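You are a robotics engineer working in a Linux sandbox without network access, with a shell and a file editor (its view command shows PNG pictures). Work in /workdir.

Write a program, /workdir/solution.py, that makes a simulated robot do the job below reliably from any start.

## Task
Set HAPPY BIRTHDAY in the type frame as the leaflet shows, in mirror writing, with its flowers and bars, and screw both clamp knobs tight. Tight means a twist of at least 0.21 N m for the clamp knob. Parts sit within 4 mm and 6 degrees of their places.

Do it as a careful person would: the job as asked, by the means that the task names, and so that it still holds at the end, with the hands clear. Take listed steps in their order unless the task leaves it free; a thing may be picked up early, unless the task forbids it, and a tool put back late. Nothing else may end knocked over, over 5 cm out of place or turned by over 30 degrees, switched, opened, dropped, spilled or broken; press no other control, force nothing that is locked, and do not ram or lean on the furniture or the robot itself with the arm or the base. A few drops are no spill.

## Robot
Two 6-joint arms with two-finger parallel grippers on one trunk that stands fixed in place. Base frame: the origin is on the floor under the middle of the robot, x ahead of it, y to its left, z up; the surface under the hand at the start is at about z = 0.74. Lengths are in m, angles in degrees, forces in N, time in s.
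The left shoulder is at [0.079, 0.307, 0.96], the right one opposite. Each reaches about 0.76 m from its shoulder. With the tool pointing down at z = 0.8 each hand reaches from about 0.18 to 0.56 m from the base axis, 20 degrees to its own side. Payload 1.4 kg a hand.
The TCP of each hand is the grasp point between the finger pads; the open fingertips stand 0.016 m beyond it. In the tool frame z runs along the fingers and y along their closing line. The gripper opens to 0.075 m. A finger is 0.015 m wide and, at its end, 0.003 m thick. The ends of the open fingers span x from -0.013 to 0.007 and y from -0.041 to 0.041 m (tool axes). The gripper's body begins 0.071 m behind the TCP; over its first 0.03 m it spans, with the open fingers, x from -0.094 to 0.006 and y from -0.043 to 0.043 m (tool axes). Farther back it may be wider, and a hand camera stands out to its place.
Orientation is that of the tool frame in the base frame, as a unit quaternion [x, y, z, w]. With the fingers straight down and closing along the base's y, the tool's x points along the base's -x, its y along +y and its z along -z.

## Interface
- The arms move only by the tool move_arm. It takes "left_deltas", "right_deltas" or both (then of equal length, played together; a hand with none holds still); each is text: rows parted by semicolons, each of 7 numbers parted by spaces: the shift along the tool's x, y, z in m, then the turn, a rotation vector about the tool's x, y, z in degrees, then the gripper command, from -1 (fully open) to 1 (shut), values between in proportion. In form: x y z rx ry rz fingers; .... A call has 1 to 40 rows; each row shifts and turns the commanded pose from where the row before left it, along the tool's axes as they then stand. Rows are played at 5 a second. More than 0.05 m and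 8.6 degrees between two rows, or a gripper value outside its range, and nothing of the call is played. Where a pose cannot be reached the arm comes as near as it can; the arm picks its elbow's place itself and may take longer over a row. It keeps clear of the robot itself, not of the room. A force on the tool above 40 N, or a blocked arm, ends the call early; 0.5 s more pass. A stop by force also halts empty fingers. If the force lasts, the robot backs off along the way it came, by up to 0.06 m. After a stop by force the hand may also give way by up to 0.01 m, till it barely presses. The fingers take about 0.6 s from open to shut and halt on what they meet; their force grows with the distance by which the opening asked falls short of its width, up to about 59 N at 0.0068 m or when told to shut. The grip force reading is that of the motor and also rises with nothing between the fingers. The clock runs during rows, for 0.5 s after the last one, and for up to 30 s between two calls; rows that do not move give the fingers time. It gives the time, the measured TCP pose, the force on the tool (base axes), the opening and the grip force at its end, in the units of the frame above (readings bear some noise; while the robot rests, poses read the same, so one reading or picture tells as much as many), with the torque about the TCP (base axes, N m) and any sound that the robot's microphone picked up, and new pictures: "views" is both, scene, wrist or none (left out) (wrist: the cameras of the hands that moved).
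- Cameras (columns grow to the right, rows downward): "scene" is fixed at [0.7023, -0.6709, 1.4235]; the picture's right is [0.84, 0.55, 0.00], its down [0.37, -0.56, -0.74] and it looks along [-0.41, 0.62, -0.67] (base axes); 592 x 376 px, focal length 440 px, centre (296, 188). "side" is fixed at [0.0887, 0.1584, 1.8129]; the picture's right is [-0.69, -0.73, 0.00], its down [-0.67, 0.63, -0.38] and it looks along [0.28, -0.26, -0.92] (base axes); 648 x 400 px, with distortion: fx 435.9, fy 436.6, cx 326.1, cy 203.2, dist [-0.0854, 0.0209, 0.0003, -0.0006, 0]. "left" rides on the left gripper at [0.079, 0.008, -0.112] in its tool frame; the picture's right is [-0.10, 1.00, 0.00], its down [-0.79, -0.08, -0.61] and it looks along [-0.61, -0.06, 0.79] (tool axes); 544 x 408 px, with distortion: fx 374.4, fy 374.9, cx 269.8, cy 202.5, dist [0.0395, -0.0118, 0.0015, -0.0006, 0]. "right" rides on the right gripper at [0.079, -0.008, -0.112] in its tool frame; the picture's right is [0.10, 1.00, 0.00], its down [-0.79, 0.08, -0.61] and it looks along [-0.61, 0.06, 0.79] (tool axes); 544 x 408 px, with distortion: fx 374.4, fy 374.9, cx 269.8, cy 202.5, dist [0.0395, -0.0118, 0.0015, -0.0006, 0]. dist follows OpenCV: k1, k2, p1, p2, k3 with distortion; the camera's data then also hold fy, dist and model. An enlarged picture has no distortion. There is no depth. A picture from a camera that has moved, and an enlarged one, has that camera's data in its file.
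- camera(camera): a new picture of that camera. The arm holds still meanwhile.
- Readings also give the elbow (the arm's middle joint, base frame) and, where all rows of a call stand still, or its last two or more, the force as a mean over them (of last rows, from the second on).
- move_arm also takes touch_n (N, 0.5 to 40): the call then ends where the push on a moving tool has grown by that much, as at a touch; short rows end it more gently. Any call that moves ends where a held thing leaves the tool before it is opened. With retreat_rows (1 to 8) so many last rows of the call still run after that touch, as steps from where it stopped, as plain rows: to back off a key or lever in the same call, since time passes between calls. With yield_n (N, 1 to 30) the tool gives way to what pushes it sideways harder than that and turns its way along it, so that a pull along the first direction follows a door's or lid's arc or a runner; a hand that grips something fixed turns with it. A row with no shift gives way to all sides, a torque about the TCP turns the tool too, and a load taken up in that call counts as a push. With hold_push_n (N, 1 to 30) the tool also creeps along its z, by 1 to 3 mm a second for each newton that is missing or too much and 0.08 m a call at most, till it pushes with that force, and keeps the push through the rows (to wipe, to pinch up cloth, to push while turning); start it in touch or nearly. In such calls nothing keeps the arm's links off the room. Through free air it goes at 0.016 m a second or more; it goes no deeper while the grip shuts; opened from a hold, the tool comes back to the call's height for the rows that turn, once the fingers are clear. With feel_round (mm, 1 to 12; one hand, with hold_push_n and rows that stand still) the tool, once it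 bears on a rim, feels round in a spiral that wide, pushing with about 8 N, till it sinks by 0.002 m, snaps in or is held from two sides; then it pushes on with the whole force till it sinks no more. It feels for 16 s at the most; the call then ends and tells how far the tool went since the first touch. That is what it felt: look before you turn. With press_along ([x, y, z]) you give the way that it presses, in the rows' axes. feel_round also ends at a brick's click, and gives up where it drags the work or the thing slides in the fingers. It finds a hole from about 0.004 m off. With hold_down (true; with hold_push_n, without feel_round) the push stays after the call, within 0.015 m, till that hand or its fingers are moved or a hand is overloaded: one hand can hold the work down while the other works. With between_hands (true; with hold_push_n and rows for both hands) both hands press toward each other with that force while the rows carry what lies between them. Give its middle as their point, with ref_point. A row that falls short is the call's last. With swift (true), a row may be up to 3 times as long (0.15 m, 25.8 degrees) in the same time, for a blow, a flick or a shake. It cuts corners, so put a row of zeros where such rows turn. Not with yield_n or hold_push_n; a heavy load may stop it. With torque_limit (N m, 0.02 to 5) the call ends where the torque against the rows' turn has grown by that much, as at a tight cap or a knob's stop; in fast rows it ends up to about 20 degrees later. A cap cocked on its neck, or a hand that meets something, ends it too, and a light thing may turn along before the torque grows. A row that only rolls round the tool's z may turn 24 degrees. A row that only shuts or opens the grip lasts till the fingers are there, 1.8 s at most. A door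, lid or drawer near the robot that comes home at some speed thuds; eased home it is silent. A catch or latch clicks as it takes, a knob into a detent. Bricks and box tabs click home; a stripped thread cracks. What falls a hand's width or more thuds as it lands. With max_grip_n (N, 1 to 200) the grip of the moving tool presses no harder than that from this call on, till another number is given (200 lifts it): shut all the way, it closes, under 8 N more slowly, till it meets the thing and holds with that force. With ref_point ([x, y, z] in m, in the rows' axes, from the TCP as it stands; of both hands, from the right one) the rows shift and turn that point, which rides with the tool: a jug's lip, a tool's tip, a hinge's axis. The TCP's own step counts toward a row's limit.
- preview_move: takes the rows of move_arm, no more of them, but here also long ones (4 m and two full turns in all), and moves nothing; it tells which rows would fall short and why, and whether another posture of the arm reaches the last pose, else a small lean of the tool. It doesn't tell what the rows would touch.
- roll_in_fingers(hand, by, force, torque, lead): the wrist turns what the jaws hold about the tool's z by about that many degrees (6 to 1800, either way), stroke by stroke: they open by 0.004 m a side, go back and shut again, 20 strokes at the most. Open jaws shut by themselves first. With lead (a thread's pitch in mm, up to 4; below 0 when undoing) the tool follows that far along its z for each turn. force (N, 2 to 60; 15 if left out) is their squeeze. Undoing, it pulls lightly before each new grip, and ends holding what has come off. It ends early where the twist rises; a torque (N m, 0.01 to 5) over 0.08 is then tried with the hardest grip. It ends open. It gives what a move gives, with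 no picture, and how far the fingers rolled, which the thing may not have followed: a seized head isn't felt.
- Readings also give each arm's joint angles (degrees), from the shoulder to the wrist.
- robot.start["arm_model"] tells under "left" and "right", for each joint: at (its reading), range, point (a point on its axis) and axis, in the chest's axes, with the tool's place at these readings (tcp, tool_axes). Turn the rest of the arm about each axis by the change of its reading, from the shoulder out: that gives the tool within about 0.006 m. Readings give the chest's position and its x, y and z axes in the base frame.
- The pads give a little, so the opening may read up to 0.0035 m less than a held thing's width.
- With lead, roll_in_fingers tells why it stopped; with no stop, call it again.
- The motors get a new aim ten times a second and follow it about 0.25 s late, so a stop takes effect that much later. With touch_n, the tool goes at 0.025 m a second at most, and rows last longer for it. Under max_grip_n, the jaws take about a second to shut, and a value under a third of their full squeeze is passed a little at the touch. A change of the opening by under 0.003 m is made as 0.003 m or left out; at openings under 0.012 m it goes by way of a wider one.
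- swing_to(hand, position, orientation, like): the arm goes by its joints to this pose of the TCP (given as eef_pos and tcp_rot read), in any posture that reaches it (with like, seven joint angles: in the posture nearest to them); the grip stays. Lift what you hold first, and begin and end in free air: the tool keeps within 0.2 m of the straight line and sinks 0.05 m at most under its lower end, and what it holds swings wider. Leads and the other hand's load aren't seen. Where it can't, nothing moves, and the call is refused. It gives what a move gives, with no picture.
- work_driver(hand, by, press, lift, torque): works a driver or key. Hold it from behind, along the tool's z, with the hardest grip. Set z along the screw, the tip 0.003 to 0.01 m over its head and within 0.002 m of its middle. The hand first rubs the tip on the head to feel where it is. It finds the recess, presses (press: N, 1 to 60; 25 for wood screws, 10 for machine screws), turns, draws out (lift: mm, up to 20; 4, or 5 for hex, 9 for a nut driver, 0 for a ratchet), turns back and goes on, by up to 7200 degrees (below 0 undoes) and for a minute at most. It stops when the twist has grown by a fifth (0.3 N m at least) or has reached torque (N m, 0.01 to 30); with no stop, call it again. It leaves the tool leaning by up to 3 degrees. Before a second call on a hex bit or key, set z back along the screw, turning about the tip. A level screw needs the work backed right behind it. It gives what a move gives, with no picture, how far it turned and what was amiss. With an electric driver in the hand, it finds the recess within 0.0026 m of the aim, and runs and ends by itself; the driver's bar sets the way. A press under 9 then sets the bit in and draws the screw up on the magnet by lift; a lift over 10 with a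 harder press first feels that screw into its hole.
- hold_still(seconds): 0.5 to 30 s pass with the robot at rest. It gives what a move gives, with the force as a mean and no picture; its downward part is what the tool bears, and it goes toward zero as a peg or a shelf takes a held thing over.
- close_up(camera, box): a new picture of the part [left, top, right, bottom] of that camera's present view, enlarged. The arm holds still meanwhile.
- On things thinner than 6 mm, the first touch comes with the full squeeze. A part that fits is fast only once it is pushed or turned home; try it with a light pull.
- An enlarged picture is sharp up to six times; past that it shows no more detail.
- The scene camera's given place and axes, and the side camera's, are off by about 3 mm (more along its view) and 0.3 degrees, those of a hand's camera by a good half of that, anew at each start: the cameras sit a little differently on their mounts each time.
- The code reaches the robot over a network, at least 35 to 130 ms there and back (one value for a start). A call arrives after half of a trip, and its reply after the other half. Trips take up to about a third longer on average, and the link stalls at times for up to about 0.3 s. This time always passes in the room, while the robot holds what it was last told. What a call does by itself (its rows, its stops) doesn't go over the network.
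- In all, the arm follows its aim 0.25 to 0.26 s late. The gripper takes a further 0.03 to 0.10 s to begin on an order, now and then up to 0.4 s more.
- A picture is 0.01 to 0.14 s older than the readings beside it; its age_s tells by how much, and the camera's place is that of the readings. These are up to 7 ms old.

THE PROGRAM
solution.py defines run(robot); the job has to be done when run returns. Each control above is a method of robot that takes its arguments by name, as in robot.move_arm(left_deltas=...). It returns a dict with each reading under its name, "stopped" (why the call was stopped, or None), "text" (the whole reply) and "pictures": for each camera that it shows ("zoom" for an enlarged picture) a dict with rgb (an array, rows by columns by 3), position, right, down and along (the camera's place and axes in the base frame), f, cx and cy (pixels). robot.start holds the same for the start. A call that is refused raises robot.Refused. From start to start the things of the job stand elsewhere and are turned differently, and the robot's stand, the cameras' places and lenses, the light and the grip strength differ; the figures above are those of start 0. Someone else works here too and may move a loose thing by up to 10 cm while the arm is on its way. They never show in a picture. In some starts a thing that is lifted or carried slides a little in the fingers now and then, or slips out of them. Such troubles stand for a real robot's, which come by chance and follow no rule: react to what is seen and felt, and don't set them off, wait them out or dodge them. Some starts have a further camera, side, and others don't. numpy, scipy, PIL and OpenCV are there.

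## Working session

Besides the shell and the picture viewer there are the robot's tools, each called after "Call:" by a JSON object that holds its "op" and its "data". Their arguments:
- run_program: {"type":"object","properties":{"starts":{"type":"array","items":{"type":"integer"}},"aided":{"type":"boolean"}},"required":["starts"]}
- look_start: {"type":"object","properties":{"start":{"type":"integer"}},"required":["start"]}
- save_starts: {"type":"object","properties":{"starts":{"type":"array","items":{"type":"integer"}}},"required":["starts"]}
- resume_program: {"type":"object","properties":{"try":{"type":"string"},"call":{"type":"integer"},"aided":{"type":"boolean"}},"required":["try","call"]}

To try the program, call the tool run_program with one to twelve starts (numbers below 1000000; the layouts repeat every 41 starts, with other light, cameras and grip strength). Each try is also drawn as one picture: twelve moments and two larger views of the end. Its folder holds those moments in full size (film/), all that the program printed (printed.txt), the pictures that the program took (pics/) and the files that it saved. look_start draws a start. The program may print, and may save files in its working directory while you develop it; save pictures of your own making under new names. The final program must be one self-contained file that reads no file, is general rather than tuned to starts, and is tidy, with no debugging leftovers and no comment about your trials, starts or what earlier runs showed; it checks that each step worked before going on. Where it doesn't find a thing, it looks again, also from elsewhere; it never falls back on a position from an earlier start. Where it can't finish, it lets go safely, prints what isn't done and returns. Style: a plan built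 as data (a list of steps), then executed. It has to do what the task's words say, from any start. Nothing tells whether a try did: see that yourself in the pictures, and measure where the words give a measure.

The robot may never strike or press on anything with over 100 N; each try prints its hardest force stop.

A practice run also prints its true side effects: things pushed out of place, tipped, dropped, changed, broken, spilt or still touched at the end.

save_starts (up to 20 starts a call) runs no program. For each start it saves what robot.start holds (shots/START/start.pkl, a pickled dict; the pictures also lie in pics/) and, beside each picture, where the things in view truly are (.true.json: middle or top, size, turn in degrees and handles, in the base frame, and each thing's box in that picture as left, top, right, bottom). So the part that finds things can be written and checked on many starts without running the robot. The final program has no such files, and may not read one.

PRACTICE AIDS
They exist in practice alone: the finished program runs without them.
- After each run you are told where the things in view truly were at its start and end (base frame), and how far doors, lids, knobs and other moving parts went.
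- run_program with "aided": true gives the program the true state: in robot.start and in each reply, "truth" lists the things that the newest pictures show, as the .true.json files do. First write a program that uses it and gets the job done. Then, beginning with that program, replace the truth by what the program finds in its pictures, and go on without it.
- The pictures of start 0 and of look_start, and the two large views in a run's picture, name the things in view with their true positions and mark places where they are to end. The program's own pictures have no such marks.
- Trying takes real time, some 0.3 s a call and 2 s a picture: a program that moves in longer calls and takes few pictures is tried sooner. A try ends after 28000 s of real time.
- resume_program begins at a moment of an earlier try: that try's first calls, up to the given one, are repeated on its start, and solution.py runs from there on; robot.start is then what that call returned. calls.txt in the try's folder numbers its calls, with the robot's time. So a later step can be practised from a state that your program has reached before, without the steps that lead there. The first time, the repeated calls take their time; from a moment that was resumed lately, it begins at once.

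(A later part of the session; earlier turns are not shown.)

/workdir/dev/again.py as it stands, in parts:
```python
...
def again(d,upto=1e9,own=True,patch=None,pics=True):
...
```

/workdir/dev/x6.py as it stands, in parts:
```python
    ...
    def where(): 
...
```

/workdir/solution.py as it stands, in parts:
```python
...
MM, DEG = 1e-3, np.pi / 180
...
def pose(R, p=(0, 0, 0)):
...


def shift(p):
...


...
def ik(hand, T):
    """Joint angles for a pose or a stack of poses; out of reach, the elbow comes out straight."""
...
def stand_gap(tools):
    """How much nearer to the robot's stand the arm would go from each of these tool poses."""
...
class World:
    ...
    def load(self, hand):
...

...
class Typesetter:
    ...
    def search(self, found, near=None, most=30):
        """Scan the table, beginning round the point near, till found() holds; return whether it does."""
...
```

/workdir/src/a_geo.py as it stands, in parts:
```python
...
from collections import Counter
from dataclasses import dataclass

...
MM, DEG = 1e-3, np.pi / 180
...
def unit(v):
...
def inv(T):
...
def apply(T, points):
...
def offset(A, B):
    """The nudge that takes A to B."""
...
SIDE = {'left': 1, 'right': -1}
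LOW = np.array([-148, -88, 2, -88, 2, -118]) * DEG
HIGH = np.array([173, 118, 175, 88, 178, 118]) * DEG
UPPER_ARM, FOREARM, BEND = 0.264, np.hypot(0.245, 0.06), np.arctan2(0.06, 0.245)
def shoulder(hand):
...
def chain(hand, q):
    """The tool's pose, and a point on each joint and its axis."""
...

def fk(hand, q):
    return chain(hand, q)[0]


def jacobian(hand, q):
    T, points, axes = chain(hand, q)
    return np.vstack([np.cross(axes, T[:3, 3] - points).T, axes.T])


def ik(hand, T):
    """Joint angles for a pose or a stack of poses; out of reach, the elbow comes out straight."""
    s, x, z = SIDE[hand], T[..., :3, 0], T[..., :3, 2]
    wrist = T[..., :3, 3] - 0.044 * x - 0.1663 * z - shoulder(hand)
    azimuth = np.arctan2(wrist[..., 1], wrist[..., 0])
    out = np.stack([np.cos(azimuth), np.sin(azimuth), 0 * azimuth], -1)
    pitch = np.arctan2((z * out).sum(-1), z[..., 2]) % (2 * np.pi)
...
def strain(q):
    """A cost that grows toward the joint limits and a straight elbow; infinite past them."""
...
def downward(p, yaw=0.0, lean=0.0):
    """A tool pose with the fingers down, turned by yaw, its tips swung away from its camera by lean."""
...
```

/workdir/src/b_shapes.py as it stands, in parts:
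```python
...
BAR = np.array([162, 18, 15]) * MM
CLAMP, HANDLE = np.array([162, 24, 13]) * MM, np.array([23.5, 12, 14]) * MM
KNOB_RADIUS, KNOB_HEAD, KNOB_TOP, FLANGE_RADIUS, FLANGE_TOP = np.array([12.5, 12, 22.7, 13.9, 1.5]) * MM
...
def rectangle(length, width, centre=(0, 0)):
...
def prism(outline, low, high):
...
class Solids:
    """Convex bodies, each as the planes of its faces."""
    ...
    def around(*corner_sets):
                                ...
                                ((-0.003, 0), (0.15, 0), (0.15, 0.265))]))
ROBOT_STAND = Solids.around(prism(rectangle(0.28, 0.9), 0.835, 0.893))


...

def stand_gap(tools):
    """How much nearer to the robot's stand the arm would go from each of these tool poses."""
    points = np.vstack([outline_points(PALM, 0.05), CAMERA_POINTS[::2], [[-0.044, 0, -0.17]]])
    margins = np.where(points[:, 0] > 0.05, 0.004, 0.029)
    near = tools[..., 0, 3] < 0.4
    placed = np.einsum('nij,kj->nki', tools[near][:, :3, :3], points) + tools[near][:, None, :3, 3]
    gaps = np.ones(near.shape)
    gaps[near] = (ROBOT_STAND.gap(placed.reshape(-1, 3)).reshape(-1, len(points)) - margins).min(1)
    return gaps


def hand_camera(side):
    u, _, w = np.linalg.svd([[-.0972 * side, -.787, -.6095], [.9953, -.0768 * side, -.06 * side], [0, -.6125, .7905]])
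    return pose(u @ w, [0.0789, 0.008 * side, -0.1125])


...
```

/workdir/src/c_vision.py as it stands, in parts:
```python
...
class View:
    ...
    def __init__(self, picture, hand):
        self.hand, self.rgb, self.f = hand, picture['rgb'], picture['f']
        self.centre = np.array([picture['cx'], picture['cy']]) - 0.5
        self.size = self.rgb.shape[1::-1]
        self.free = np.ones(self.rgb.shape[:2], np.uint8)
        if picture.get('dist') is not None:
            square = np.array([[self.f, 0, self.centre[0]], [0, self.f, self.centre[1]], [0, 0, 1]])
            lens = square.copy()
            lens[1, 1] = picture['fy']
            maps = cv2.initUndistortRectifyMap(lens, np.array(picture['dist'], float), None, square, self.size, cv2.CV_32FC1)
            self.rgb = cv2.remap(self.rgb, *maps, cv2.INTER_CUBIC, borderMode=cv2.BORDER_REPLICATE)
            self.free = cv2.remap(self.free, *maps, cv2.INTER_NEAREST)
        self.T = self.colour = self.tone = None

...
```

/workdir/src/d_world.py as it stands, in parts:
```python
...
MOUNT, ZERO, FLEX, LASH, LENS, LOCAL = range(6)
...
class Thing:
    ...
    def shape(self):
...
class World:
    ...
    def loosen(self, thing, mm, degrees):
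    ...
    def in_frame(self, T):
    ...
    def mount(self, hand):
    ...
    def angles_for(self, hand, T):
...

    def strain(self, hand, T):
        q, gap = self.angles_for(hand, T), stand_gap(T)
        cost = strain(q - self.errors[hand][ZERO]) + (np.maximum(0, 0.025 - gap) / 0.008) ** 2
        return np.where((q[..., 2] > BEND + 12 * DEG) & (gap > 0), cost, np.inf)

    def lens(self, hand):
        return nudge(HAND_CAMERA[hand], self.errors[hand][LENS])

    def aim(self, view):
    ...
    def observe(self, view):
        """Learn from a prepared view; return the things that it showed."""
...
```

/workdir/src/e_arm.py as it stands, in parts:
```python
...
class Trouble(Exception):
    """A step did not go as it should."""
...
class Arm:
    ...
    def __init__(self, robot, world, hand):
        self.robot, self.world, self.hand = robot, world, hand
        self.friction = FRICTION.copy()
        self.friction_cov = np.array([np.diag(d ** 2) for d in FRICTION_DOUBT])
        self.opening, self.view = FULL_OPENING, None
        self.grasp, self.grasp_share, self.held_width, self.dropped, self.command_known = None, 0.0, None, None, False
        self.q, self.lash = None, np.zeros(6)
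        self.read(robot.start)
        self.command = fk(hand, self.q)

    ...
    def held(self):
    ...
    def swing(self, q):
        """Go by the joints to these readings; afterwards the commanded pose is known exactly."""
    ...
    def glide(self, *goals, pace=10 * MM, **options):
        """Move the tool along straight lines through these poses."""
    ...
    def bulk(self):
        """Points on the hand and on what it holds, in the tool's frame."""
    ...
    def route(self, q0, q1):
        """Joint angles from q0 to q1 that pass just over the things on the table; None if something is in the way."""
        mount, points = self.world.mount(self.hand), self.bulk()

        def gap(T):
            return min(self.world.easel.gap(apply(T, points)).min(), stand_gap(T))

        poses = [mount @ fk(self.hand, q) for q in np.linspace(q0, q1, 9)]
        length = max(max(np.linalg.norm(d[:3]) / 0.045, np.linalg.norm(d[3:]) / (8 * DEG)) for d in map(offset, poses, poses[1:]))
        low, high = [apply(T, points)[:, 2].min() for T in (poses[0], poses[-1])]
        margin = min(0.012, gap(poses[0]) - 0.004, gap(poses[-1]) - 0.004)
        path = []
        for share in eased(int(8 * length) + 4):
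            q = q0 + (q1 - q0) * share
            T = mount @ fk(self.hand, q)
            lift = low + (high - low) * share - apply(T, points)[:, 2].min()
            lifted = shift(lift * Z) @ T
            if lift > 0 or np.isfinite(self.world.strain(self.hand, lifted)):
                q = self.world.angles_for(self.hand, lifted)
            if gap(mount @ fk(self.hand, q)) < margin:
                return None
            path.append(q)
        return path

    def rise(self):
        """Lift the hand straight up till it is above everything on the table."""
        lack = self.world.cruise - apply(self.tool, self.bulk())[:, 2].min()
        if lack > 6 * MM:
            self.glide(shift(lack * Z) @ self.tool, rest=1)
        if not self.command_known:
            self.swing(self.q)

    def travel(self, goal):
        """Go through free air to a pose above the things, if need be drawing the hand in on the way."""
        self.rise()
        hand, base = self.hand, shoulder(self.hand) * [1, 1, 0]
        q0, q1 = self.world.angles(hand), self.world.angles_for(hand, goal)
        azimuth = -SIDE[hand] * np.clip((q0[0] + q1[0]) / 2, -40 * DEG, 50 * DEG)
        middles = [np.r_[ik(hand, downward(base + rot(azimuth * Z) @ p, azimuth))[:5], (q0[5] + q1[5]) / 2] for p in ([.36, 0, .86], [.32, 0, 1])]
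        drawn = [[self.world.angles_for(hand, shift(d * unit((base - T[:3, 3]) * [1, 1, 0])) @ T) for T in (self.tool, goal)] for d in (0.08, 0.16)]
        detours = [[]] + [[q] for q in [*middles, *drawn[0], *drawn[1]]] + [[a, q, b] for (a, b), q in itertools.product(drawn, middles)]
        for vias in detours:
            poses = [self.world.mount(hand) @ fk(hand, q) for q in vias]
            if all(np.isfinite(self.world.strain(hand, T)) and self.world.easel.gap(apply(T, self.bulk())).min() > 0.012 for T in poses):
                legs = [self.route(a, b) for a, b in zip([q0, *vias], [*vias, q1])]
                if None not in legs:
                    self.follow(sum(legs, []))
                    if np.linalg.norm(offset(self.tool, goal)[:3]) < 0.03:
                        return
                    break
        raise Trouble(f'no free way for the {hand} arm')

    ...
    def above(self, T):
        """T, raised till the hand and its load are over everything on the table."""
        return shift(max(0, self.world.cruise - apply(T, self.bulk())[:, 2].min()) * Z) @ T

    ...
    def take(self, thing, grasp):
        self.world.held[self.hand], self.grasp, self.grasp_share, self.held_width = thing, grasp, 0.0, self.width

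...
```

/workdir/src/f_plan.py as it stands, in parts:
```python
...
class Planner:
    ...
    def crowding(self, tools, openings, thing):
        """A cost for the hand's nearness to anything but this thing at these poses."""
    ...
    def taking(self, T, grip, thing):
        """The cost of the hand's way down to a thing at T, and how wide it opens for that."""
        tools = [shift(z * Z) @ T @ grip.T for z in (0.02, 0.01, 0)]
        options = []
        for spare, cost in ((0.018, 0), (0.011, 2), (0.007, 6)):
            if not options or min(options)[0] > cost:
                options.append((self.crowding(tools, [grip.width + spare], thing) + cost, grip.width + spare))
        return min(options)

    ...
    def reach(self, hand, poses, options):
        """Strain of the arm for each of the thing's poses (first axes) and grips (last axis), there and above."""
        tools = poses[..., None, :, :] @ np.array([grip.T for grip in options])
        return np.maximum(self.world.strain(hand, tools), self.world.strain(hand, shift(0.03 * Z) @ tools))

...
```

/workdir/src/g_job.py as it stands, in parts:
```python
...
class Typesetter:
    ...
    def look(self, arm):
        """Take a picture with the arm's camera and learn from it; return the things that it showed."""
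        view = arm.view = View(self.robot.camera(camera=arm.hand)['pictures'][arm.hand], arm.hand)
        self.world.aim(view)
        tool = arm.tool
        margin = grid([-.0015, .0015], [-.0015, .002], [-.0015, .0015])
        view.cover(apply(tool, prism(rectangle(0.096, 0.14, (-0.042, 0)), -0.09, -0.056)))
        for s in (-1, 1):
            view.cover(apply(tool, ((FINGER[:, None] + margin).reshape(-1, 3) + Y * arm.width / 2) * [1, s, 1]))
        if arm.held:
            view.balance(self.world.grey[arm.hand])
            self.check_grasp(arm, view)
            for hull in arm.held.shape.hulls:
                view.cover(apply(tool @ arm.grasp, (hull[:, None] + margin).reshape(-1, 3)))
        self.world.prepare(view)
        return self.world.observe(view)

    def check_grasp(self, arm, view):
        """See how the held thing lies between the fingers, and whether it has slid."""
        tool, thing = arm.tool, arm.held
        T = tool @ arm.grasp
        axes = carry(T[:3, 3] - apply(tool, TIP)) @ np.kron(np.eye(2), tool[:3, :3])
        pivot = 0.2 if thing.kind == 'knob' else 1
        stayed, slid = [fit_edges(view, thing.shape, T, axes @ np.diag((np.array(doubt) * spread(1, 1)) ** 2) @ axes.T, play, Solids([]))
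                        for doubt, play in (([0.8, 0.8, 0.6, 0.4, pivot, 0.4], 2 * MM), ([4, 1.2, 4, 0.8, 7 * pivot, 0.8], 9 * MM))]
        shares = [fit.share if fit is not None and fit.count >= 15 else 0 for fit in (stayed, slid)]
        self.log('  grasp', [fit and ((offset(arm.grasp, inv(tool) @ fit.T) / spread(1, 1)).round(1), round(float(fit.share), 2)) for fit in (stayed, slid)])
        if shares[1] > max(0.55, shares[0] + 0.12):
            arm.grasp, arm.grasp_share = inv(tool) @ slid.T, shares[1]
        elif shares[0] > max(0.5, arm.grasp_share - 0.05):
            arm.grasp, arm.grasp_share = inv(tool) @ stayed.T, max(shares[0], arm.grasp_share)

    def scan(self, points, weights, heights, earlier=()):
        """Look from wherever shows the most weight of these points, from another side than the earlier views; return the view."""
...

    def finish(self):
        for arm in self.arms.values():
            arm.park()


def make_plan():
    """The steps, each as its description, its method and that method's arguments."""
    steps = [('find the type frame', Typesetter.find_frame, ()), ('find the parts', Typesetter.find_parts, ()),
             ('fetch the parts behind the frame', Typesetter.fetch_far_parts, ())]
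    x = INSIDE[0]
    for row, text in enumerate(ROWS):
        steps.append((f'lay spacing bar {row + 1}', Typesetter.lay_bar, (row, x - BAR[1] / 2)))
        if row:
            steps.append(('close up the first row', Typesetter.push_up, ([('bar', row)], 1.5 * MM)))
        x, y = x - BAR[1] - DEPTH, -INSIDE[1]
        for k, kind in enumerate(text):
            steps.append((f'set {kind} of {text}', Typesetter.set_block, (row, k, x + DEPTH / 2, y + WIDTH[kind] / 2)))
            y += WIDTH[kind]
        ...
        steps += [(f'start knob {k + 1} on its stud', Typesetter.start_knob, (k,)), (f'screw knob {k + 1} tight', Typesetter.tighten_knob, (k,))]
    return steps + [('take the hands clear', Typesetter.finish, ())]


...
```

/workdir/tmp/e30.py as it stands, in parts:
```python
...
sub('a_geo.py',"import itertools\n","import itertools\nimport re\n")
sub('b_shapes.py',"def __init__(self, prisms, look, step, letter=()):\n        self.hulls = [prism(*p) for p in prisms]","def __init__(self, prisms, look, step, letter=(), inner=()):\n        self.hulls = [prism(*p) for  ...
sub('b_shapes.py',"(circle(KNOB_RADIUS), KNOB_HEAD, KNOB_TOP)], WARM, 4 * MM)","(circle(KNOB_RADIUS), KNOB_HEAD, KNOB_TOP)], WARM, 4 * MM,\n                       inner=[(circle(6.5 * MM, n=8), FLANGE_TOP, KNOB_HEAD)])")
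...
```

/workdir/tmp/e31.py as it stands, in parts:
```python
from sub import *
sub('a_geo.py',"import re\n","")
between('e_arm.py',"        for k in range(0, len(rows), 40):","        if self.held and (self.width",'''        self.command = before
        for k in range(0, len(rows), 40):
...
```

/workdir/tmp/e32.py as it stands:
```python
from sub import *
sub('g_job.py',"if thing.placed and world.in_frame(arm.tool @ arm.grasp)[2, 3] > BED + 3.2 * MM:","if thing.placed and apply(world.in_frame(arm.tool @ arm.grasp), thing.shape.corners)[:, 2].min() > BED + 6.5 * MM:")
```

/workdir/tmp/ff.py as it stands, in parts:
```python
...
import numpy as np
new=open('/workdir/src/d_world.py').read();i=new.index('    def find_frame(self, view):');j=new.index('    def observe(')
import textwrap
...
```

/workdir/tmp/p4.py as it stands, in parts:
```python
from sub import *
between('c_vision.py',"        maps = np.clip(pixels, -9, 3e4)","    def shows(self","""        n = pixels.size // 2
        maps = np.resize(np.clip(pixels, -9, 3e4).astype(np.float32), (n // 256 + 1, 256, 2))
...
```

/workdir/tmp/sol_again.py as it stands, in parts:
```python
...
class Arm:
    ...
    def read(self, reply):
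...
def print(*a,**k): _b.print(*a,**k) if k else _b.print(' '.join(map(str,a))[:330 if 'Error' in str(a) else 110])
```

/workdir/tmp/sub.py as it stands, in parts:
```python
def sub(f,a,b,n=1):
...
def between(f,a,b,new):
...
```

Call:
{"op": "run_program", "data": {"starts": [0], "aided": true}}

```text
start 0: the program ran to its end; ended at 48 s after 501 calls; force stops 0; side effects: none; picture: runs/025_start0/film.png
truly, at the start (base frame, m): flower type block middle [0.366, -0.27, 0.752], turned 138.0 degrees; letter h type block middle [0.481, -0.194, 0.752], turned 160.0 degrees; letter a type block middle [0.508, 0.114, 0.752], turned -83.0 degrees; letter p type block middle [0.243, -0.402, 0.752], turned -32.0 degrees; letter p type block middle [0.561, -0.317, 0.752], turned -135.0 degrees; letter y type block middle [0.298, 0.448, 0.752], turned 130.0 degrees; flower type block middle [0.3, -0.166, 0.752], turned 49.0 degrees; letter b type block middle [0.348, 0.222, 0.752], turned -44.0 degrees; letter i type block middle [0.492, -0.008, 0.752], turned -1.0 degrees; letter r type block middle [0.232, -0.007, 0.752], turned 32.0 degrees; letter t type block middle [0.173, -0.117, 0.752], turned -76.0 degrees; letter h type block middle [0.372, 0.129, 0.752], turned 95.0 degrees; letter d type block middle [0.291, -0.255, 0.752], turned -22.0 degrees; letter a type block middle [0.42, 0.377, 0.752], turned -107.0 degrees; letter y type block middle [0.525, -0.133, 0.752], turned 178.0 degrees; spacing bar middle [0.222, 0.146, 0.747], turned -128.0 degrees
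truly, at the end (base frame, m): flower type block middle [0.366, -0.27, 0.752], turned 138.0 degrees; letter h type block middle [0.481, -0.194, 0.752], turned 160.0 degrees; letter a type block middle [0.508, 0.114, 0.752], turned -83.0 degrees; letter p type block middle [0.243, -0.402, 0.752], turned -32.0 degrees; letter p type block middle [0.561, -0.317, 0.752], turned -135.0 degrees; letter y type block middle [0.298, 0.448, 0.752], turned 130.0 degrees; flower type block middle [0.3, -0.166, 0.752], turned 49.0 degrees; letter b type block middle [0.348, 0.222, 0.752], turned -44.0 degrees; letter i type block middle [0.492, -0.008, 0.752], turned -1.0 degrees; letter r type block middle [0.232, -0.007, 0.752], turned 32.0 degrees; letter t type block middle [0.173, -0.117, 0.752], turned -76.0 degrees; letter h type block middle [0.372, 0.129, 0.752], turned 95.0 degrees; letter d type block middle [0.291, -0.255, 0.752], turned -22.0 degrees; letter a type block middle [0.42, 0.377, 0.752], turned -107.0 degrees; letter y type block middle [0.525, -0.133, 0.752], turned 178.0 degrees; spacing bar middle [0.222, 0.146, 0.747], turned -128.0 degrees
right hand would fall short: row 14, 15, 16, 17, 18, 19, 20, 21, 22, 23, 24, 25, 26, 27, 28, 29, 30, 31, 32, 33, 34, 35, 36, 37, 38 (row 14: the arm would meet the robot's body; short by 0.007 m and 0.0 degrees; no clear posture reaches the last pose from here)
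```

```bash
cd /workdir; cat > tmp/p1.py <<'E'
import sys,pickle,re,collections;sys.path.insert(0,'/workdir')
from solution import *
from scipy.optimize import least_squares
np.set_printoptions(precision=3,suppress=True,linewidth=200)
D=pickle.load(open('runs/025_start0/prev.pkl','rb'));B=[];c=collections.Counter()
for T,t in D:
    m=re.search(r'\(row (\d+): ([^;]*); short by ([\d.]+) m and ([\d.]+)',t)
    c[m[2] if m else t[:40]]+=1
    if m and 'body' in m[2] and int(m[1])>4: B.append(shift((-(int(m[1])-3)*.006+min(.006,float(m[3]))*.5+.0015)*X)@T)
print(c);B=np.array(B);g=stand_gap(B);print(len(B),np.percentile(g,[0,5,25,50,75,95,100]))
pickle.dump(B,open('tmp/B.pkl','wb'))
for k in np.argsort(-g)[:14]: print(g[k].round(3),B[k,:3,3],B[k,:3,2].round(2),B[k,:3,0].round(2),(ik('right',B[k])/DEG).round())
for k in np.argsort(g)[:5]: print(g[k].round(3),B[k,:3,3],B[k,:3,2].round(2),B[k,:3,0].round(2))
E
python3 tmp/p1.py
```

```text
Counter({"the arm would meet the robot's body": 500})
500 [-0.033 -0.029 -0.016 -0.006  0.     0.019  0.033]
0.033 [ 0.179 -0.041  0.824] [-0.54  0.23 -0.81] [-0.84 -0.23  0.49] [ 43.  34. 112.  50.  57.  29.]
0.032 [ 0.31  -0.077  0.759] [ 0.67  0.19 -0.72] [-0.65 -0.3  -0.69] [ 51.  24. 149. -31. 113.  20.]
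0.03 [ 0.185 -0.222  0.809] [-0.52 -0.19 -0.84] [-0.83 -0.12  0.54] [ 25.  31. 124.  57.  87.  14.]
0.029 [ 0.184 -0.019  0.802] [-0.49  0.06 -0.87] [-0.86  0.15  0.49] [ 47.  40. 105.  53.  66.  54.]
0.026 [ 0.191 -0.423  0.817] [-0.54 -0.22 -0.81] [-0.74 -0.34  0.58] [-16.  29. 128.  53. 111. -34.]
0.025 [ 0.221 -0.226  0.844] [ 0.01  0.24 -0.97] [-0.94 -0.33 -0.09] [ 14.  -7. 144.  39.  76.  -6.]
0.025 [ 0.239 -0.3    0.833] [ 0.11 -0.11 -0.99] [-0.99  0.04 -0.12] [  5.  -6. 146.  35.  97.   7.]
0.024 [ 0.191 -0.262  0.818] [-0.51 -0.25 -0.82] [-0.77 -0.3   0.56] [ 21.  30. 126.  59.  93.  -1.]
0.024 [ 0.304 -0.115  0.756] [ 0.57  0.3  -0.77] [-0.74 -0.23 -0.64] [ 38.  20. 156. -36.  97.  16.]
0.024 [ 0.274 -0.436  0.757] [ 0.24 -0.6  -0.76] [-0.66  0.47 -0.58] [-16.  16. 158. -22. 121.  19.]
0.024 [0.184 0.073 0.82 ] [-0.42  0.37 -0.83] [-0.89  0.02  0.46] [ 53.  38. 103.  35.  56.  61.]
0.021 [ 0.178 -0.106  0.8  ] [-0.42  0.1  -0.9 ] [-0.91 -0.12  0.41] [ 39.  28. 124.  44.  70.  30.]
0.021 [0.197 0.013 0.813] [-0.54  0.23 -0.81] [-0.6   0.57  0.56] [ 45.  39. 107.  49.  57.  80.]
0.02 [ 0.191 -0.078  0.788] [-0.52 -0.05 -0.85] [-0.71  0.58  0.4 ] [ 39.  39. 113.  55.  73.  70.]
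-0.033 [ 0.215 -0.062  0.857] [ 0.39  0.52 -0.76] [-0.1  -0.79 -0.6 ]
-0.033 [ 0.203 -0.197  0.778] [ 0.1   0.14 -0.99] [-0.94 -0.31 -0.14]
-0.033 [ 0.197 -0.061  0.788] [ 0.3  -0.11 -0.95] [-0.95  0.09 -0.31]
-0.033 [ 0.191 -0.099  0.77 ] [-0.02 -0.27 -0.96] [-0.93  0.37 -0.09]
-0.033 [ 0.197 -0.316  0.777] [ 0.08  0.16 -0.98] [-0.92 -0.38 -0.14]
```

```bash
cd /workdir; cat > tmp/p2.py <<'E'
import sys,pickle;sys.path.insert(0,'/workdir')
from solution import *
from scipy.optimize import least_squares
np.set_printoptions(precision=3,suppress=True,linewidth=200)
B=pickle.load(open('tmp/B.pkl','rb'))
def dist(p,B):
    z0,z1=p[:2];s=p[2:].reshape(-1,4);P=np.einsum('nij,kj->nki',B[:,:3,:3],s[:,:3])+B[:,None,:3,3]
    return np.hypot(np.maximum(P[...,0]-.14,0),np.maximum(0,np.maximum(z0-P[...,2],P[...,2]-z1)))-s[:,3]
rng=np.random.default_rng(0);best=None
for K in (5,7,9):
  res=[]
  for t in range(40):
    s=np.array([[0,0,-.03,.04],[-.02,0,-.09,.07],[.084,0,-.115,.03],[.04,0,-.1,.03],[-.044,0,-.17,.06],[0,.04,-.07,.04],[0,-.04,-.07,.04],[-.06,.03,-.1,.05],[-.06,-.03,-.1,.05]])[:K]+rng.normal(size=(K,4))*.012
    r=least_squares(lambda p:dist(p,B).min(1),np.r_[.835,.893,s.ravel()],loss='soft_l1',f_scale=.003,max_nfev=60)
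    res.append((r.cost,r.x))
  c,x=min(res,key=lambda e:e[0]);d=dist(x,B)
  print(K,np.percentile(d.min(1),[0,2,25,50,75,98,100]),x[:2]);print(np.c_[x[2:].reshape(-1,4),np.bincount(d.argmin(1),minlength=K)])
E
time python3 tmp/p2.py
```

```text
5 [-0.007 -0.    -0.    -0.    -0.    -0.     0.009] [0.466 0.898]
[[  0.114   0.206   0.063   0.     71.   ]
 [ -0.081  -0.023  -0.098   0.042  11.   ]
 [  0.131  -0.032  -0.168   0.     56.   ]
 [  0.214  -0.192   0.194   0.    223.   ]
 [ -0.106   0.133  -0.021   0.    139.   ]]
7 [-0. -0. -0. -0. -0.  0.  0.] [0.704 0.942]
[[ -0.016   0.002   0.145  -0.016   0.   ]
 [ -0.014   0.084  -0.121  -0.      8.   ]
 [  0.188  -0.009  -0.136   0.     91.   ]
 [  0.125   0.008  -0.026   0.    175.   ]
 [ -0.113   0.102  -0.058   0.    116.   ]
 [  0.011   0.091  -0.024   0.     37.   ]
 [ -0.007  -0.106  -0.042  -0.     73.   ]]
9 [-0.014 -0.005 -0.     0.     0.     0.004  0.011] [0.531 0.851]
[[  0.145  -0.004   0.09   -0.     63.   ]
 [ -0.008   0.05   -0.058   0.038  44.   ]
 [  0.336   0.028  -0.029  -0.    150.   ]
 [  0.022  -0.16   -0.067   0.     71.   ]
 [  0.026  -0.074  -0.181  -0.016   0.   ]
 [ -0.018   0.034  -0.015   0.041  22.   ]
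 [ -0.     -0.107   0.032   0.     66.   ]
 [ -0.081   0.048  -0.061   0.04   84.   ]
 [ -0.027  -0.189   0.008  -0.049   0.   ]]
real	1m15.996s
user	2m30.303s
sys	0m0.055s
```

```bash
cd /workdir; python3 - <<'E'
s=open('tmp/p2.py').read()
s=s.replace("    return np.hypot(np.maximum(P[...,0]-.14,0),np.maximum(0,np.maximum(z0-P[...,2],P[...,2]-z1)))-s[:,3]","    a,b=P[...,0]-.14,np.maximum(z0-P[...,2],P[...,2]-z1)\n    return np.hypot(np.maximum(a,0),np.maximum(b,0))+np.minimum(np.maximum(a,b),0)-s[:,3]").replace("range(40)","range(25)")
open('tmp/p2.py','w').write(s)
E
time python3 tmp/p2.py
```

```text
5 [-0.06  -0.012 -0.002 -0.     0.002  0.015  0.054] [0.795 0.848]
[[ -0.018   0.027  -0.045   0.062 175.   ]
 [ -0.02   -0.03   -0.044   0.06  153.   ]
 [  0.089  -0.011  -0.126   0.034  79.   ]
 [  0.081   0.072  -0.089  -0.011  18.   ]
 [ -0.086   0.055  -0.059   0.033  75.   ]]
7 [-0.06  -0.013 -0.002 -0.     0.002  0.013  0.034] [0.803 0.85 ]
[[ -0.008   0.03   -0.003   0.043  70.   ]
 [ -0.08    0.048  -0.062   0.041  82.   ]
 [  0.088  -0.01   -0.127   0.035  90.   ]
 [  0.127   0.032  -0.046  -0.018  21.   ]
 [ -0.232   0.077  -0.069  -0.079   0.   ]
 [ -0.004   0.051  -0.057   0.037  97.   ]
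 [ -0.018  -0.035  -0.046   0.056 140.   ]]
9 [-0.06  -0.01  -0.002  0.     0.002  0.01   0.043] [0.804 0.85 ]
[[ -0.005   0.034  -0.005   0.04   63.   ]
 [ -0.002  -0.035  -0.002   0.036  44.   ]
 [  0.11    0.07   -0.065  -0.017  27.   ]
 [  0.089  -0.012  -0.128   0.034  79.   ]
 [ -0.029  -0.019  -0.176   0.036   0.   ]
 [ -0.002   0.054  -0.058   0.034  92.   ]
 [ -0.013  -0.041  -0.054   0.049 106.   ]
 [ -0.078   0.046  -0.061   0.043  88.   ]
 [ -0.116   0.078  -0.543   0.223   1.   ]]
real	0m44.961s
user	1m28.683s
sys	0m0.060s
```

```bash
cd /workdir; cat > tmp/p3.py <<'E'
import sys,pickle;sys.path.insert(0,'/workdir')
from solution import *
from scipy.optimize import least_squares
np.set_printoptions(precision=3,suppress=True,linewidth=200)
B=pickle.load(open('tmp/B.pkl','rb'))
def caps(p):
    # capsules: finger, palm front, palm back, camera
    fx,fy,fz,gx,gy,gz,hx,hy,hz,cx,cz=p[2:13];out=[]
    for s in (1,-1):
        out+=[np.linspace([fx,s*fy,fz],[gx,s*gy,gz],5),np.linspace([gx,s*gy,gz],[hx,s*hy,hz],5)]
    out+=[np.linspace([gx,gy,gz],[gx,-gy,gz],5),np.linspace([hx,hy,hz],[hx,-hy,hz],5),np.linspace([cx,-.008,cz],[0,0,p[16]],5)]
    r=np.repeat([p[13],p[14],p[13],p[14],p[14],p[14],p[15]],5)
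    return np.vstack(out),r
def dist(p,B):
    z0,z1=p[:2];s,r=caps(p);P=np.einsum('nij,kj->nki',B[:,:3,:3],s)+B[:,None,:3,3]
    a,b=P[...,0]-.14,np.maximum(z0-P[...,2],P[...,2]-z1)
    return np.hypot(np.maximum(a,0),np.maximum(b,0))+np.minimum(np.maximum(a,b),0)-r
rng=np.random.default_rng(0);res=[]
for t in range(16):
    p=np.array([.8,.85,0,.04,.0,-.003,.052,-.058,-.08,.048,-.062,.088,-.127,.035,.037,.034,-.13])+rng.normal(size=17)*.006
    r=least_squares(lambda p:dist(p,B).min(1),p,loss='soft_l1',f_scale=.002,max_nfev=60);res.append((r.cost,r.x))
c,x=min(res,key=lambda e:e[0]);d=dist(x,B);g=d.min(1)
print(np.percentile(g,[0,1,5,25,50,75,95,99,100]),x,np.bincount(d.argmin(1)//5))
for k in [*np.argsort(-g)[:8],*np.argsort(g)[:8]]: print(g[k].round(3),d[k].argmin(),B[k,:3,3],B[k,:3,2].round(2),B[k,:3,0].round(2),(ik('right',B[k])/DEG).round())
T=pose(np.c_[[-0.73,-0.39,0.56],np.cross([-0.53,-0.2,-0.82],[-0.73,-0.39,0.56]),[-0.53,-0.2,-0.82]],[.182,-.107,.8]);print(dist(x,T[None]).min())
T[:3,3]=[.174,-.11,.763];print(dist(x,T[None]).min())
E
time python3 tmp/p3.py
```

```text
[-0.058 -0.02  -0.004 -0.001  0.     0.001  0.005  0.031  0.063] [ 0.8    0.85  -0.001  0.035  0.009 -0.002  0.053 -0.057 -0.085  0.053 -0.059  0.088 -0.126  0.032  0.034  0.035 -0.144] [ 73 179  61  93   0   1  93]
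0.063 30 [ 0.239 -0.3    0.833] [ 0.11 -0.11 -0.99] [-0.99  0.04 -0.12] [  5.  -6. 146.  35.  97.   7.]
0.047 5 [ 0.257 -0.253  0.862] [ 0.52 -0.06 -0.85] [-0.76 -0.5  -0.42] [ 29. -26. 155.  24. 108.  -4.]
0.046 30 [ 0.232 -0.304  0.862] [ 0.33 -0.46 -0.82] [-0.9   0.12 -0.43] [ 24. -18. 150.  39. 124.  34.]
0.037 1 [ 0.221 -0.226  0.844] [ 0.01  0.24 -0.97] [-0.94 -0.33 -0.09] [ 14.  -7. 144.  39.  76.  -6.]
0.036 5 [ 0.221 -0.334  0.817] [ 0.21 -0.05 -0.98] [-0.98 -0.06 -0.21] [ -8. -14. 156.  26.  91. -11.]
0.031 13 [ 0.22  -0.372  0.819] [ 0.11 -0.24 -0.96] [-0.94  0.3  -0.19] [-14.  -9. 152.  27. 102.   4.]
0.019 5 [ 0.263 -0.017  0.758] [ 0.38 -0.54 -0.75] [ 0.12 -0.77  0.62] [ 72.  65.  75.  68. 122. -25.]
0.013 30 [ 0.227 -0.216  0.808] [ 0.38 -0.2  -0.9 ] [-0.9  -0.31 -0.31] [ 42.  -3. 152.  22. 114.  24.]
-0.058 15 [ 0.143 -0.422  0.8  ] [-0.14  0.61 -0.78] [-0.67  0.52  0.52] [-61.  37. 121.  59.  80. -20.]
-0.044 30 [ 0.214 -0.395  0.765] [ 0.24  0.4  -0.89] [-0.83 -0.39 -0.4 ] [-44.  13. 148.  25.  63. -73.]
-0.029 30 [ 0.239 -0.38   0.807] [ 0.47  0.39 -0.79] [-0.47 -0.65 -0.6 ] [-44.  -7. 157.  25.  52. -93.]
-0.026 15 [ 0.179 -0.444  0.797] [ 0.33 -0.01 -0.95] [-0.91  0.26 -0.32] [-56.  -5. 155.  18.  75. -39.]
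-0.025 30 [ 0.233 -0.421  0.802] [ 0.3   0.62 -0.73] [-0.58 -0.49 -0.65] [ -54.   20.  132.   52.   53. -108.]
-0.02 19 [ 0.233 -0.423  0.766] [ 0.12  0.29 -0.95] [0.25 0.92 0.31] [-56.  26. 136.  28.  75.  48.]
-0.019 15 [ 0.203 -0.447  0.793] [-0.05 -0.31 -0.95] [-0.27  0.92 -0.29] [-40.   2. 149.  19. 106.  33.]
-0.018 30 [ 0.239 -0.409  0.806] [ 0.41  0.4  -0.82] [-0.46 -0.68 -0.56] [ -48.    1.  149.   32.   55. -103.]
-0.00838332875048517
0.000908468190317098
real	0m22.003s
user	0m19.465s
sys	0m1.523s
```

```bash
cd /workdir; python3 -c "
import cv2
im=cv2.imread('runs/024_start0/film.png');cv2.imwrite('tmp/a.png',im[600:])"; ls runs/024_start0/film | tail -3
```

```text
09_411s.png
10_516s.png
11_612s.png
```

View /workdir/tmp/a.png

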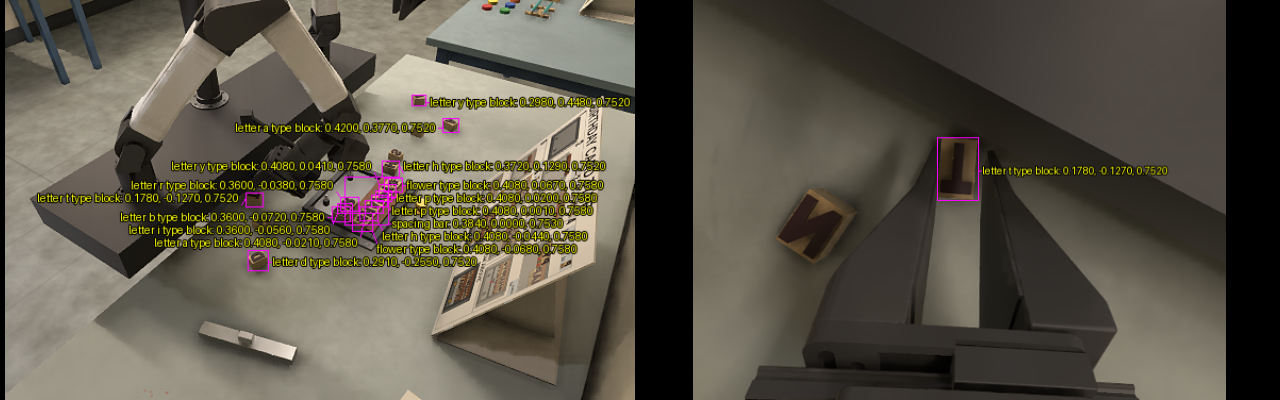

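```bash
cd /workdir/tmp; cat > e33.py <<'E'
from sub import *
sub('b_shapes.py',"CLAMP, HANDLE = np.array([162, 24, 13]) * MM, np.array([23.5, 12, 14]) * MM","CLAMP, HANDLE = np.array([162, 23.5, 14.8]) * MM, np.array([23.7, 11.7, 14]) * MM")
sub('a_geo.py','''def fk(hand, q):
    return chain(hand, q)[0]
''','''def fk(hand, q):
    """The tool's pose for joint angles, or a stack of poses for a stack of them."""
    s, (azimuth, lift, elbow, wrist, swivel, roll) = SIDE[hand], np.moveaxis(q, -1, 0)[..., None]
    out, pitch = np.cos(azimuth) * X - s * np.sin(azimuth) * Y, lift + elbow + wrist

    def ray(angle):
        return np.sin(angle) * out + np.cos(angle) * Z

    z, zero = np.sin(swivel) * ray(pitch) - s * np.cos(swivel) * np.cross(Z, out), ray(pitch + np.pi / 2)
    x = np.cos(roll) * zero - s * np.sin(roll) * np.cross(z, zero)
    p = shoulder(hand) + 0.02 * out + UPPER_ARM * ray(lift) + FOREARM * ray(lift + elbow - BEND) + 0.074 * ray(pitch) + 0.044 * x + 0.1663 * z
    T = np.zeros(z.shape[:-1] + (4, 4))
    T[..., :3, :], T[..., 3, 3] = np.stack([x, np.cross(z, x), z, p], -1), 1
    return T
''')
sub('b_shapes.py',"ROBOT_STAND = Solids.around(prism(rectangle(0.28, 0.9), 0.835, 0.893))\n","")
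between('b_shapes.py',"def stand_gap(tools):","def hand_camera",'''STAND_EDGE, STAND_HEIGHTS = 0.14, (0.8, 0.85)
SHY_POINTS = np.vstack([np.linspace(*ends, 4) for s in (-1, 1) for ends in (
    ([0, .022 * s, .009], [0, .04 * s, -.057]), ([0, .04 * s, -.057], [-.085, .045 * s, -.059]), ([.088, .008 * s, -.126], [0, 0, -.144]))])


def stand_gap(tools):
    """How much nearer to the robot's plate and shoulders the arm would go from each of these tool poses."""
    x, y, z = np.moveaxis(tools[..., :3, :3] @ SHY_POINTS.T + tools[..., :3, 3:], -2, 0)
    ahead, off = x - STAND_EDGE, np.maximum(STAND_HEIGHTS[0] - z, z - STAND_HEIGHTS[1])
    plate = np.hypot(np.maximum(ahead, 0), np.maximum(off, 0)) + np.minimum(np.maximum(ahead, off), 0)
    return np.minimum(plate, np.hypot(x - 0.06, abs(y) - 0.3) - 0.052).min(-1) - 0.034


def raised(tools, lift):
    """Tool poses lifted; near the robot's plate also drawn away from it, along the fingers' faces."""
    tools = shift(lift * Z) @ tools
    away = unit(np.cross(tools[..., :3, 1], Z) + 1e-9)
    away *= np.sign(away[..., :1])
    tools[..., :3, 3] += away * np.clip((0.025 - stand_gap(tools)) * away[..., 0] * 1.5, 0, min(0.8 * lift, 0.03))[..., None]
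    return tools


''')
between('d_world.py',"    def strain(self, hand, T):","    def lens",'''    def strain(self, hand, T):
        q = self.angles_for(hand, T)
        read = q - self.errors[hand][ZERO]
        gap = stand_gap(fk(hand, read))
        cost = strain(read) + (np.maximum(0, 0.025 - gap) / 0.007) ** 2
        return np.where((q[..., 2] > BEND + 12 * DEG) & (gap > 0.004), cost, np.inf)

''')
sub('f_plan.py',"tools = [shift(z * Z) @ T @ grip.T for z in (0.02, 0.01, 0)]\n        options = []","tools = [raised(T @ grip.T, z) for z in (0.02, 0.01, 0)]\n        options, shut = [], self.crowding(tools[2:], [grip.width], thing)")
sub('f_plan.py',"options.append((self.crowding(tools, [grip.width + spare], thing) + cost, grip.width + spare))","options.append((max(shut, self.crowding(tools, [grip.width + spare], thing)) + cost, grip.width + spare))")
sub('f_plan.py',"self.world.strain(hand, shift(0.03 * Z) @ tools))","self.world.strain(hand, raised(tools, 0.03)))")
between('e_arm.py',"        def gap(T):","        path = []",'''        def gap(q):
            return min(self.world.easel.gap(apply(mount @ fk(self.hand, q), points)).min(), stand_gap(fk(self.hand, q - zero)))

        poses = mount @ fk(self.hand, np.linspace(q0, q1, 9))
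        length = max(max(np.linalg.norm(d[:3]) / 0.045, np.linalg.norm(d[3:]) / (8 * DEG)) for d in map(offset, poses, poses[1:]))
        low, high = [apply(T, points)[:, 2].min() for T in (poses[0], poses[-1])]
        margin = min(0.014, gap(q0) - 0.004, gap(q1) - 0.004)
''')
sub('e_arm.py',"mount, points = self.world.mount(self.hand), self.bulk()","mount, zero, points = self.world.mount(self.hand), self.world.errors[self.hand][ZERO], self.bulk()")
sub('e_arm.py',"if gap(mount @ fk(self.hand, q)) < margin:","if gap(q) < margin:")
between('e_arm.py',"    def rise(self):","    def travel",'''    def rise(self):
        """Lift the hand till it is above everything on the table."""
        goal = self.above(self.tool)
        if (goal - self.tool)[2, 3] > 6 * MM:
            self.glide(goal, rest=1)
        self.resync()

    def resync(self):
        """In free air, make the commanded pose known again."""
        if not self.command_known and stand_gap(self.command) > 0.02:
            with suppress(self.robot.Refused):
                self.swing(self.q)

''')
sub('e_arm.py',"""                    if np.linalg.norm(offset(self.tool, goal)[:3]) < 0.03:
                        return
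                    break
""","""                    if np.linalg.norm(offset(self.tool, goal)[:3]) < 0.03:
                        return self.resync()
                    break
""")
sub('e_arm.py',"return shift(max(0, self.world.cruise - apply(T, self.bulk())[:, 2].min()) * Z) @ T","return raised(T, max(0, self.world.cruise - apply(T, self.bulk())[:, 2].min()))")
sub('a_geo.py',"from dataclasses","from contextlib import suppress\nfrom dataclasses")
sub('e_arm.py',"self.grasp, self.grasp_share, self.held_width, self.dropped, self.command_known = None, 0.0, None, None, False","self.grasp = self.first_grasp = self.held_width = self.dropped = None\n        self.grasp_share, self.command_known = 0.0, False")
sub('e_arm.py',"self.world.held[self.hand], self.grasp, self.grasp_share, self.held_width = thing, grasp, 0.0, self.width","self.world.held[self.hand], self.grasp, self.first_grasp, self.grasp_share, self.held_width = thing, grasp, grasp, 0.0, self.width")
sub('g_job.py',"        T = tool @ arm.grasp\n        axes","        T = tool @ arm.first_grasp\n        axes")
sub('g_job.py',"""            arm.grasp, arm.grasp_share = inv(tool) @ slid.T, shares[1]
""","""            arm.grasp = arm.first_grasp = inv(tool) @ slid.T
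            arm.grasp_share = shares[1]
""")
sub('g_job.py',"(offset(arm.grasp, inv(tool) @ fit.T)","(offset(arm.first_grasp, inv(tool) @ fit.T)")
sub('g_job.py','''    def finish(self):
''','''    def proof_read(self):
        """See that every part lies flat in its place."""
        parts = {thing for thing in self.parts.values() if thing.place is not None}
        for thing in parts:
            self.world.loosen(thing, 1, 0.7 * MM / thing.shape.radius / DEG)
        unseen, views = set(parts), []
        while unseen and len(views) < 4:
            points = np.array([thing.middle for thing in unseen])
            views.append(self.scan(points, np.ones(len(points)), (0.2, 0.28), views))
            unseen -= views[-1].things
        misses = {thing: offset(thing.place, self.world.in_frame(thing.T)) for thing in parts}
        self.log('proof', [(thing.kind, *(misses[thing][[0, 1, 5]] / [MM, MM, DEG]).round(1)) for thing in parts if np.linalg.norm(misses[thing][:2]) > 1.5 * MM], [t.kind for t in unseen])
        for thing, miss in misses.items():
            if thing in unseen or np.linalg.norm(miss[:3]) > 4 * MM or abs(miss[5]) > 6 * DEG:
                raise Trouble(f'the {thing.kind} is not in its place')

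    def finish(self):
''')
sub('g_job.py',"        return self.world.observe(view)\n","        view.things = self.world.observe(view)\n        return view.things\n")
sub('c_vision.py',"self.T = self.colour = self.tone = None","self.T = self.colour = self.tone = self.things = None")
sub('g_job.py',"return steps + [('take the hands clear'","return steps + [('check the forme', Typesetter.proof_read, ()), ('take the hands clear'")
E
python3 e33.py; cd ..; sh dev/build.sh; python3 - <<'E'
import pickle
from solution import *
q=np.random.uniform(LOW,HIGH,(5,6))
for h in SIDE: print(abs(fk(h,q)-np.array([chain(h,a)[0] for a in q])).max(), fk(h,q[0]).shape)
B=pickle.load(open('tmp/B.pkl','rb'));print(np.percentile(stand_gap(B),[0,5,25,50,75,95,99,100]).round(3))
print(raised(B[0],.03)-B[0], raised(B[:4],.03).shape)
for h in SIDE: print(stand_gap(downward([0.21, 0.45 * SIDE[h], 0.98], 45 * DEG * SIDE[h])))
E
```

```text
6.106226635438361e-16 (4, 4)
6.106226635438361e-16 (4, 4)
[-0.053 -0.014 -0.001  0.005  0.009  0.013  0.015  0.03 ]
[[0.         0.         0.         0.01507913]
 [0.         0.         0.         0.01514628]
 [0.         0.         0.         0.03      ]
 [0.         0.         0.         0.        ]] (4, 4, 4)
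0.03838955725200688
0.03838955725200688
```

```bash
cd /workdir; wc -l src/*.py; ls dev runs | head -80; cat dev/build.sh
```

```text
   179 src/a_geo.py
   205 src/b_shapes.py
   389 src/c_vision.py
   355 src/d_world.py
   251 src/e_arm.py
   356 src/f_plan.py
   604 src/g_job.py
  2339 total
dev:
again.py
build.sh
ckpt.py
drop.py
e1.py
e2.py
e3.py
e4.py
e5.py
full.py
kin.py
load.py
mkstates.py
mont.py
ortho.py
rec.py
replay.py
resume.py
s.sh
shapes.py
trk.py
x1.py
x2.py
x3.py
x4.py
x5.py
x6.py
x7.py
x8.py

runs:
002_start1
003_start0
004_start0
005_start0
006_start0
007_start0
007_start1
008_start0
009_start0
010_start10
010_start17
010_start2
010_start4
011_start0
012_start0
013_start0
014_start0
015_start0
016_start1
016_start4
017_start0
017_start1
018_start2
018_start3
019_start2
019_start3
019_start5
019_start6
020_start6
021_start6
022_start6
023_start10
023_start2
023_start3
023_start4
024_start0
024_start1
024_start2
024_start3
025_start0
#!/bin/sh
cd /workdir; cat src/*.py "$@" > solution.py; python3 -m pyflakes solution.py 2>/dev/null; python3 -c "import ast;ast.parse(open('solution.py').read())"
```

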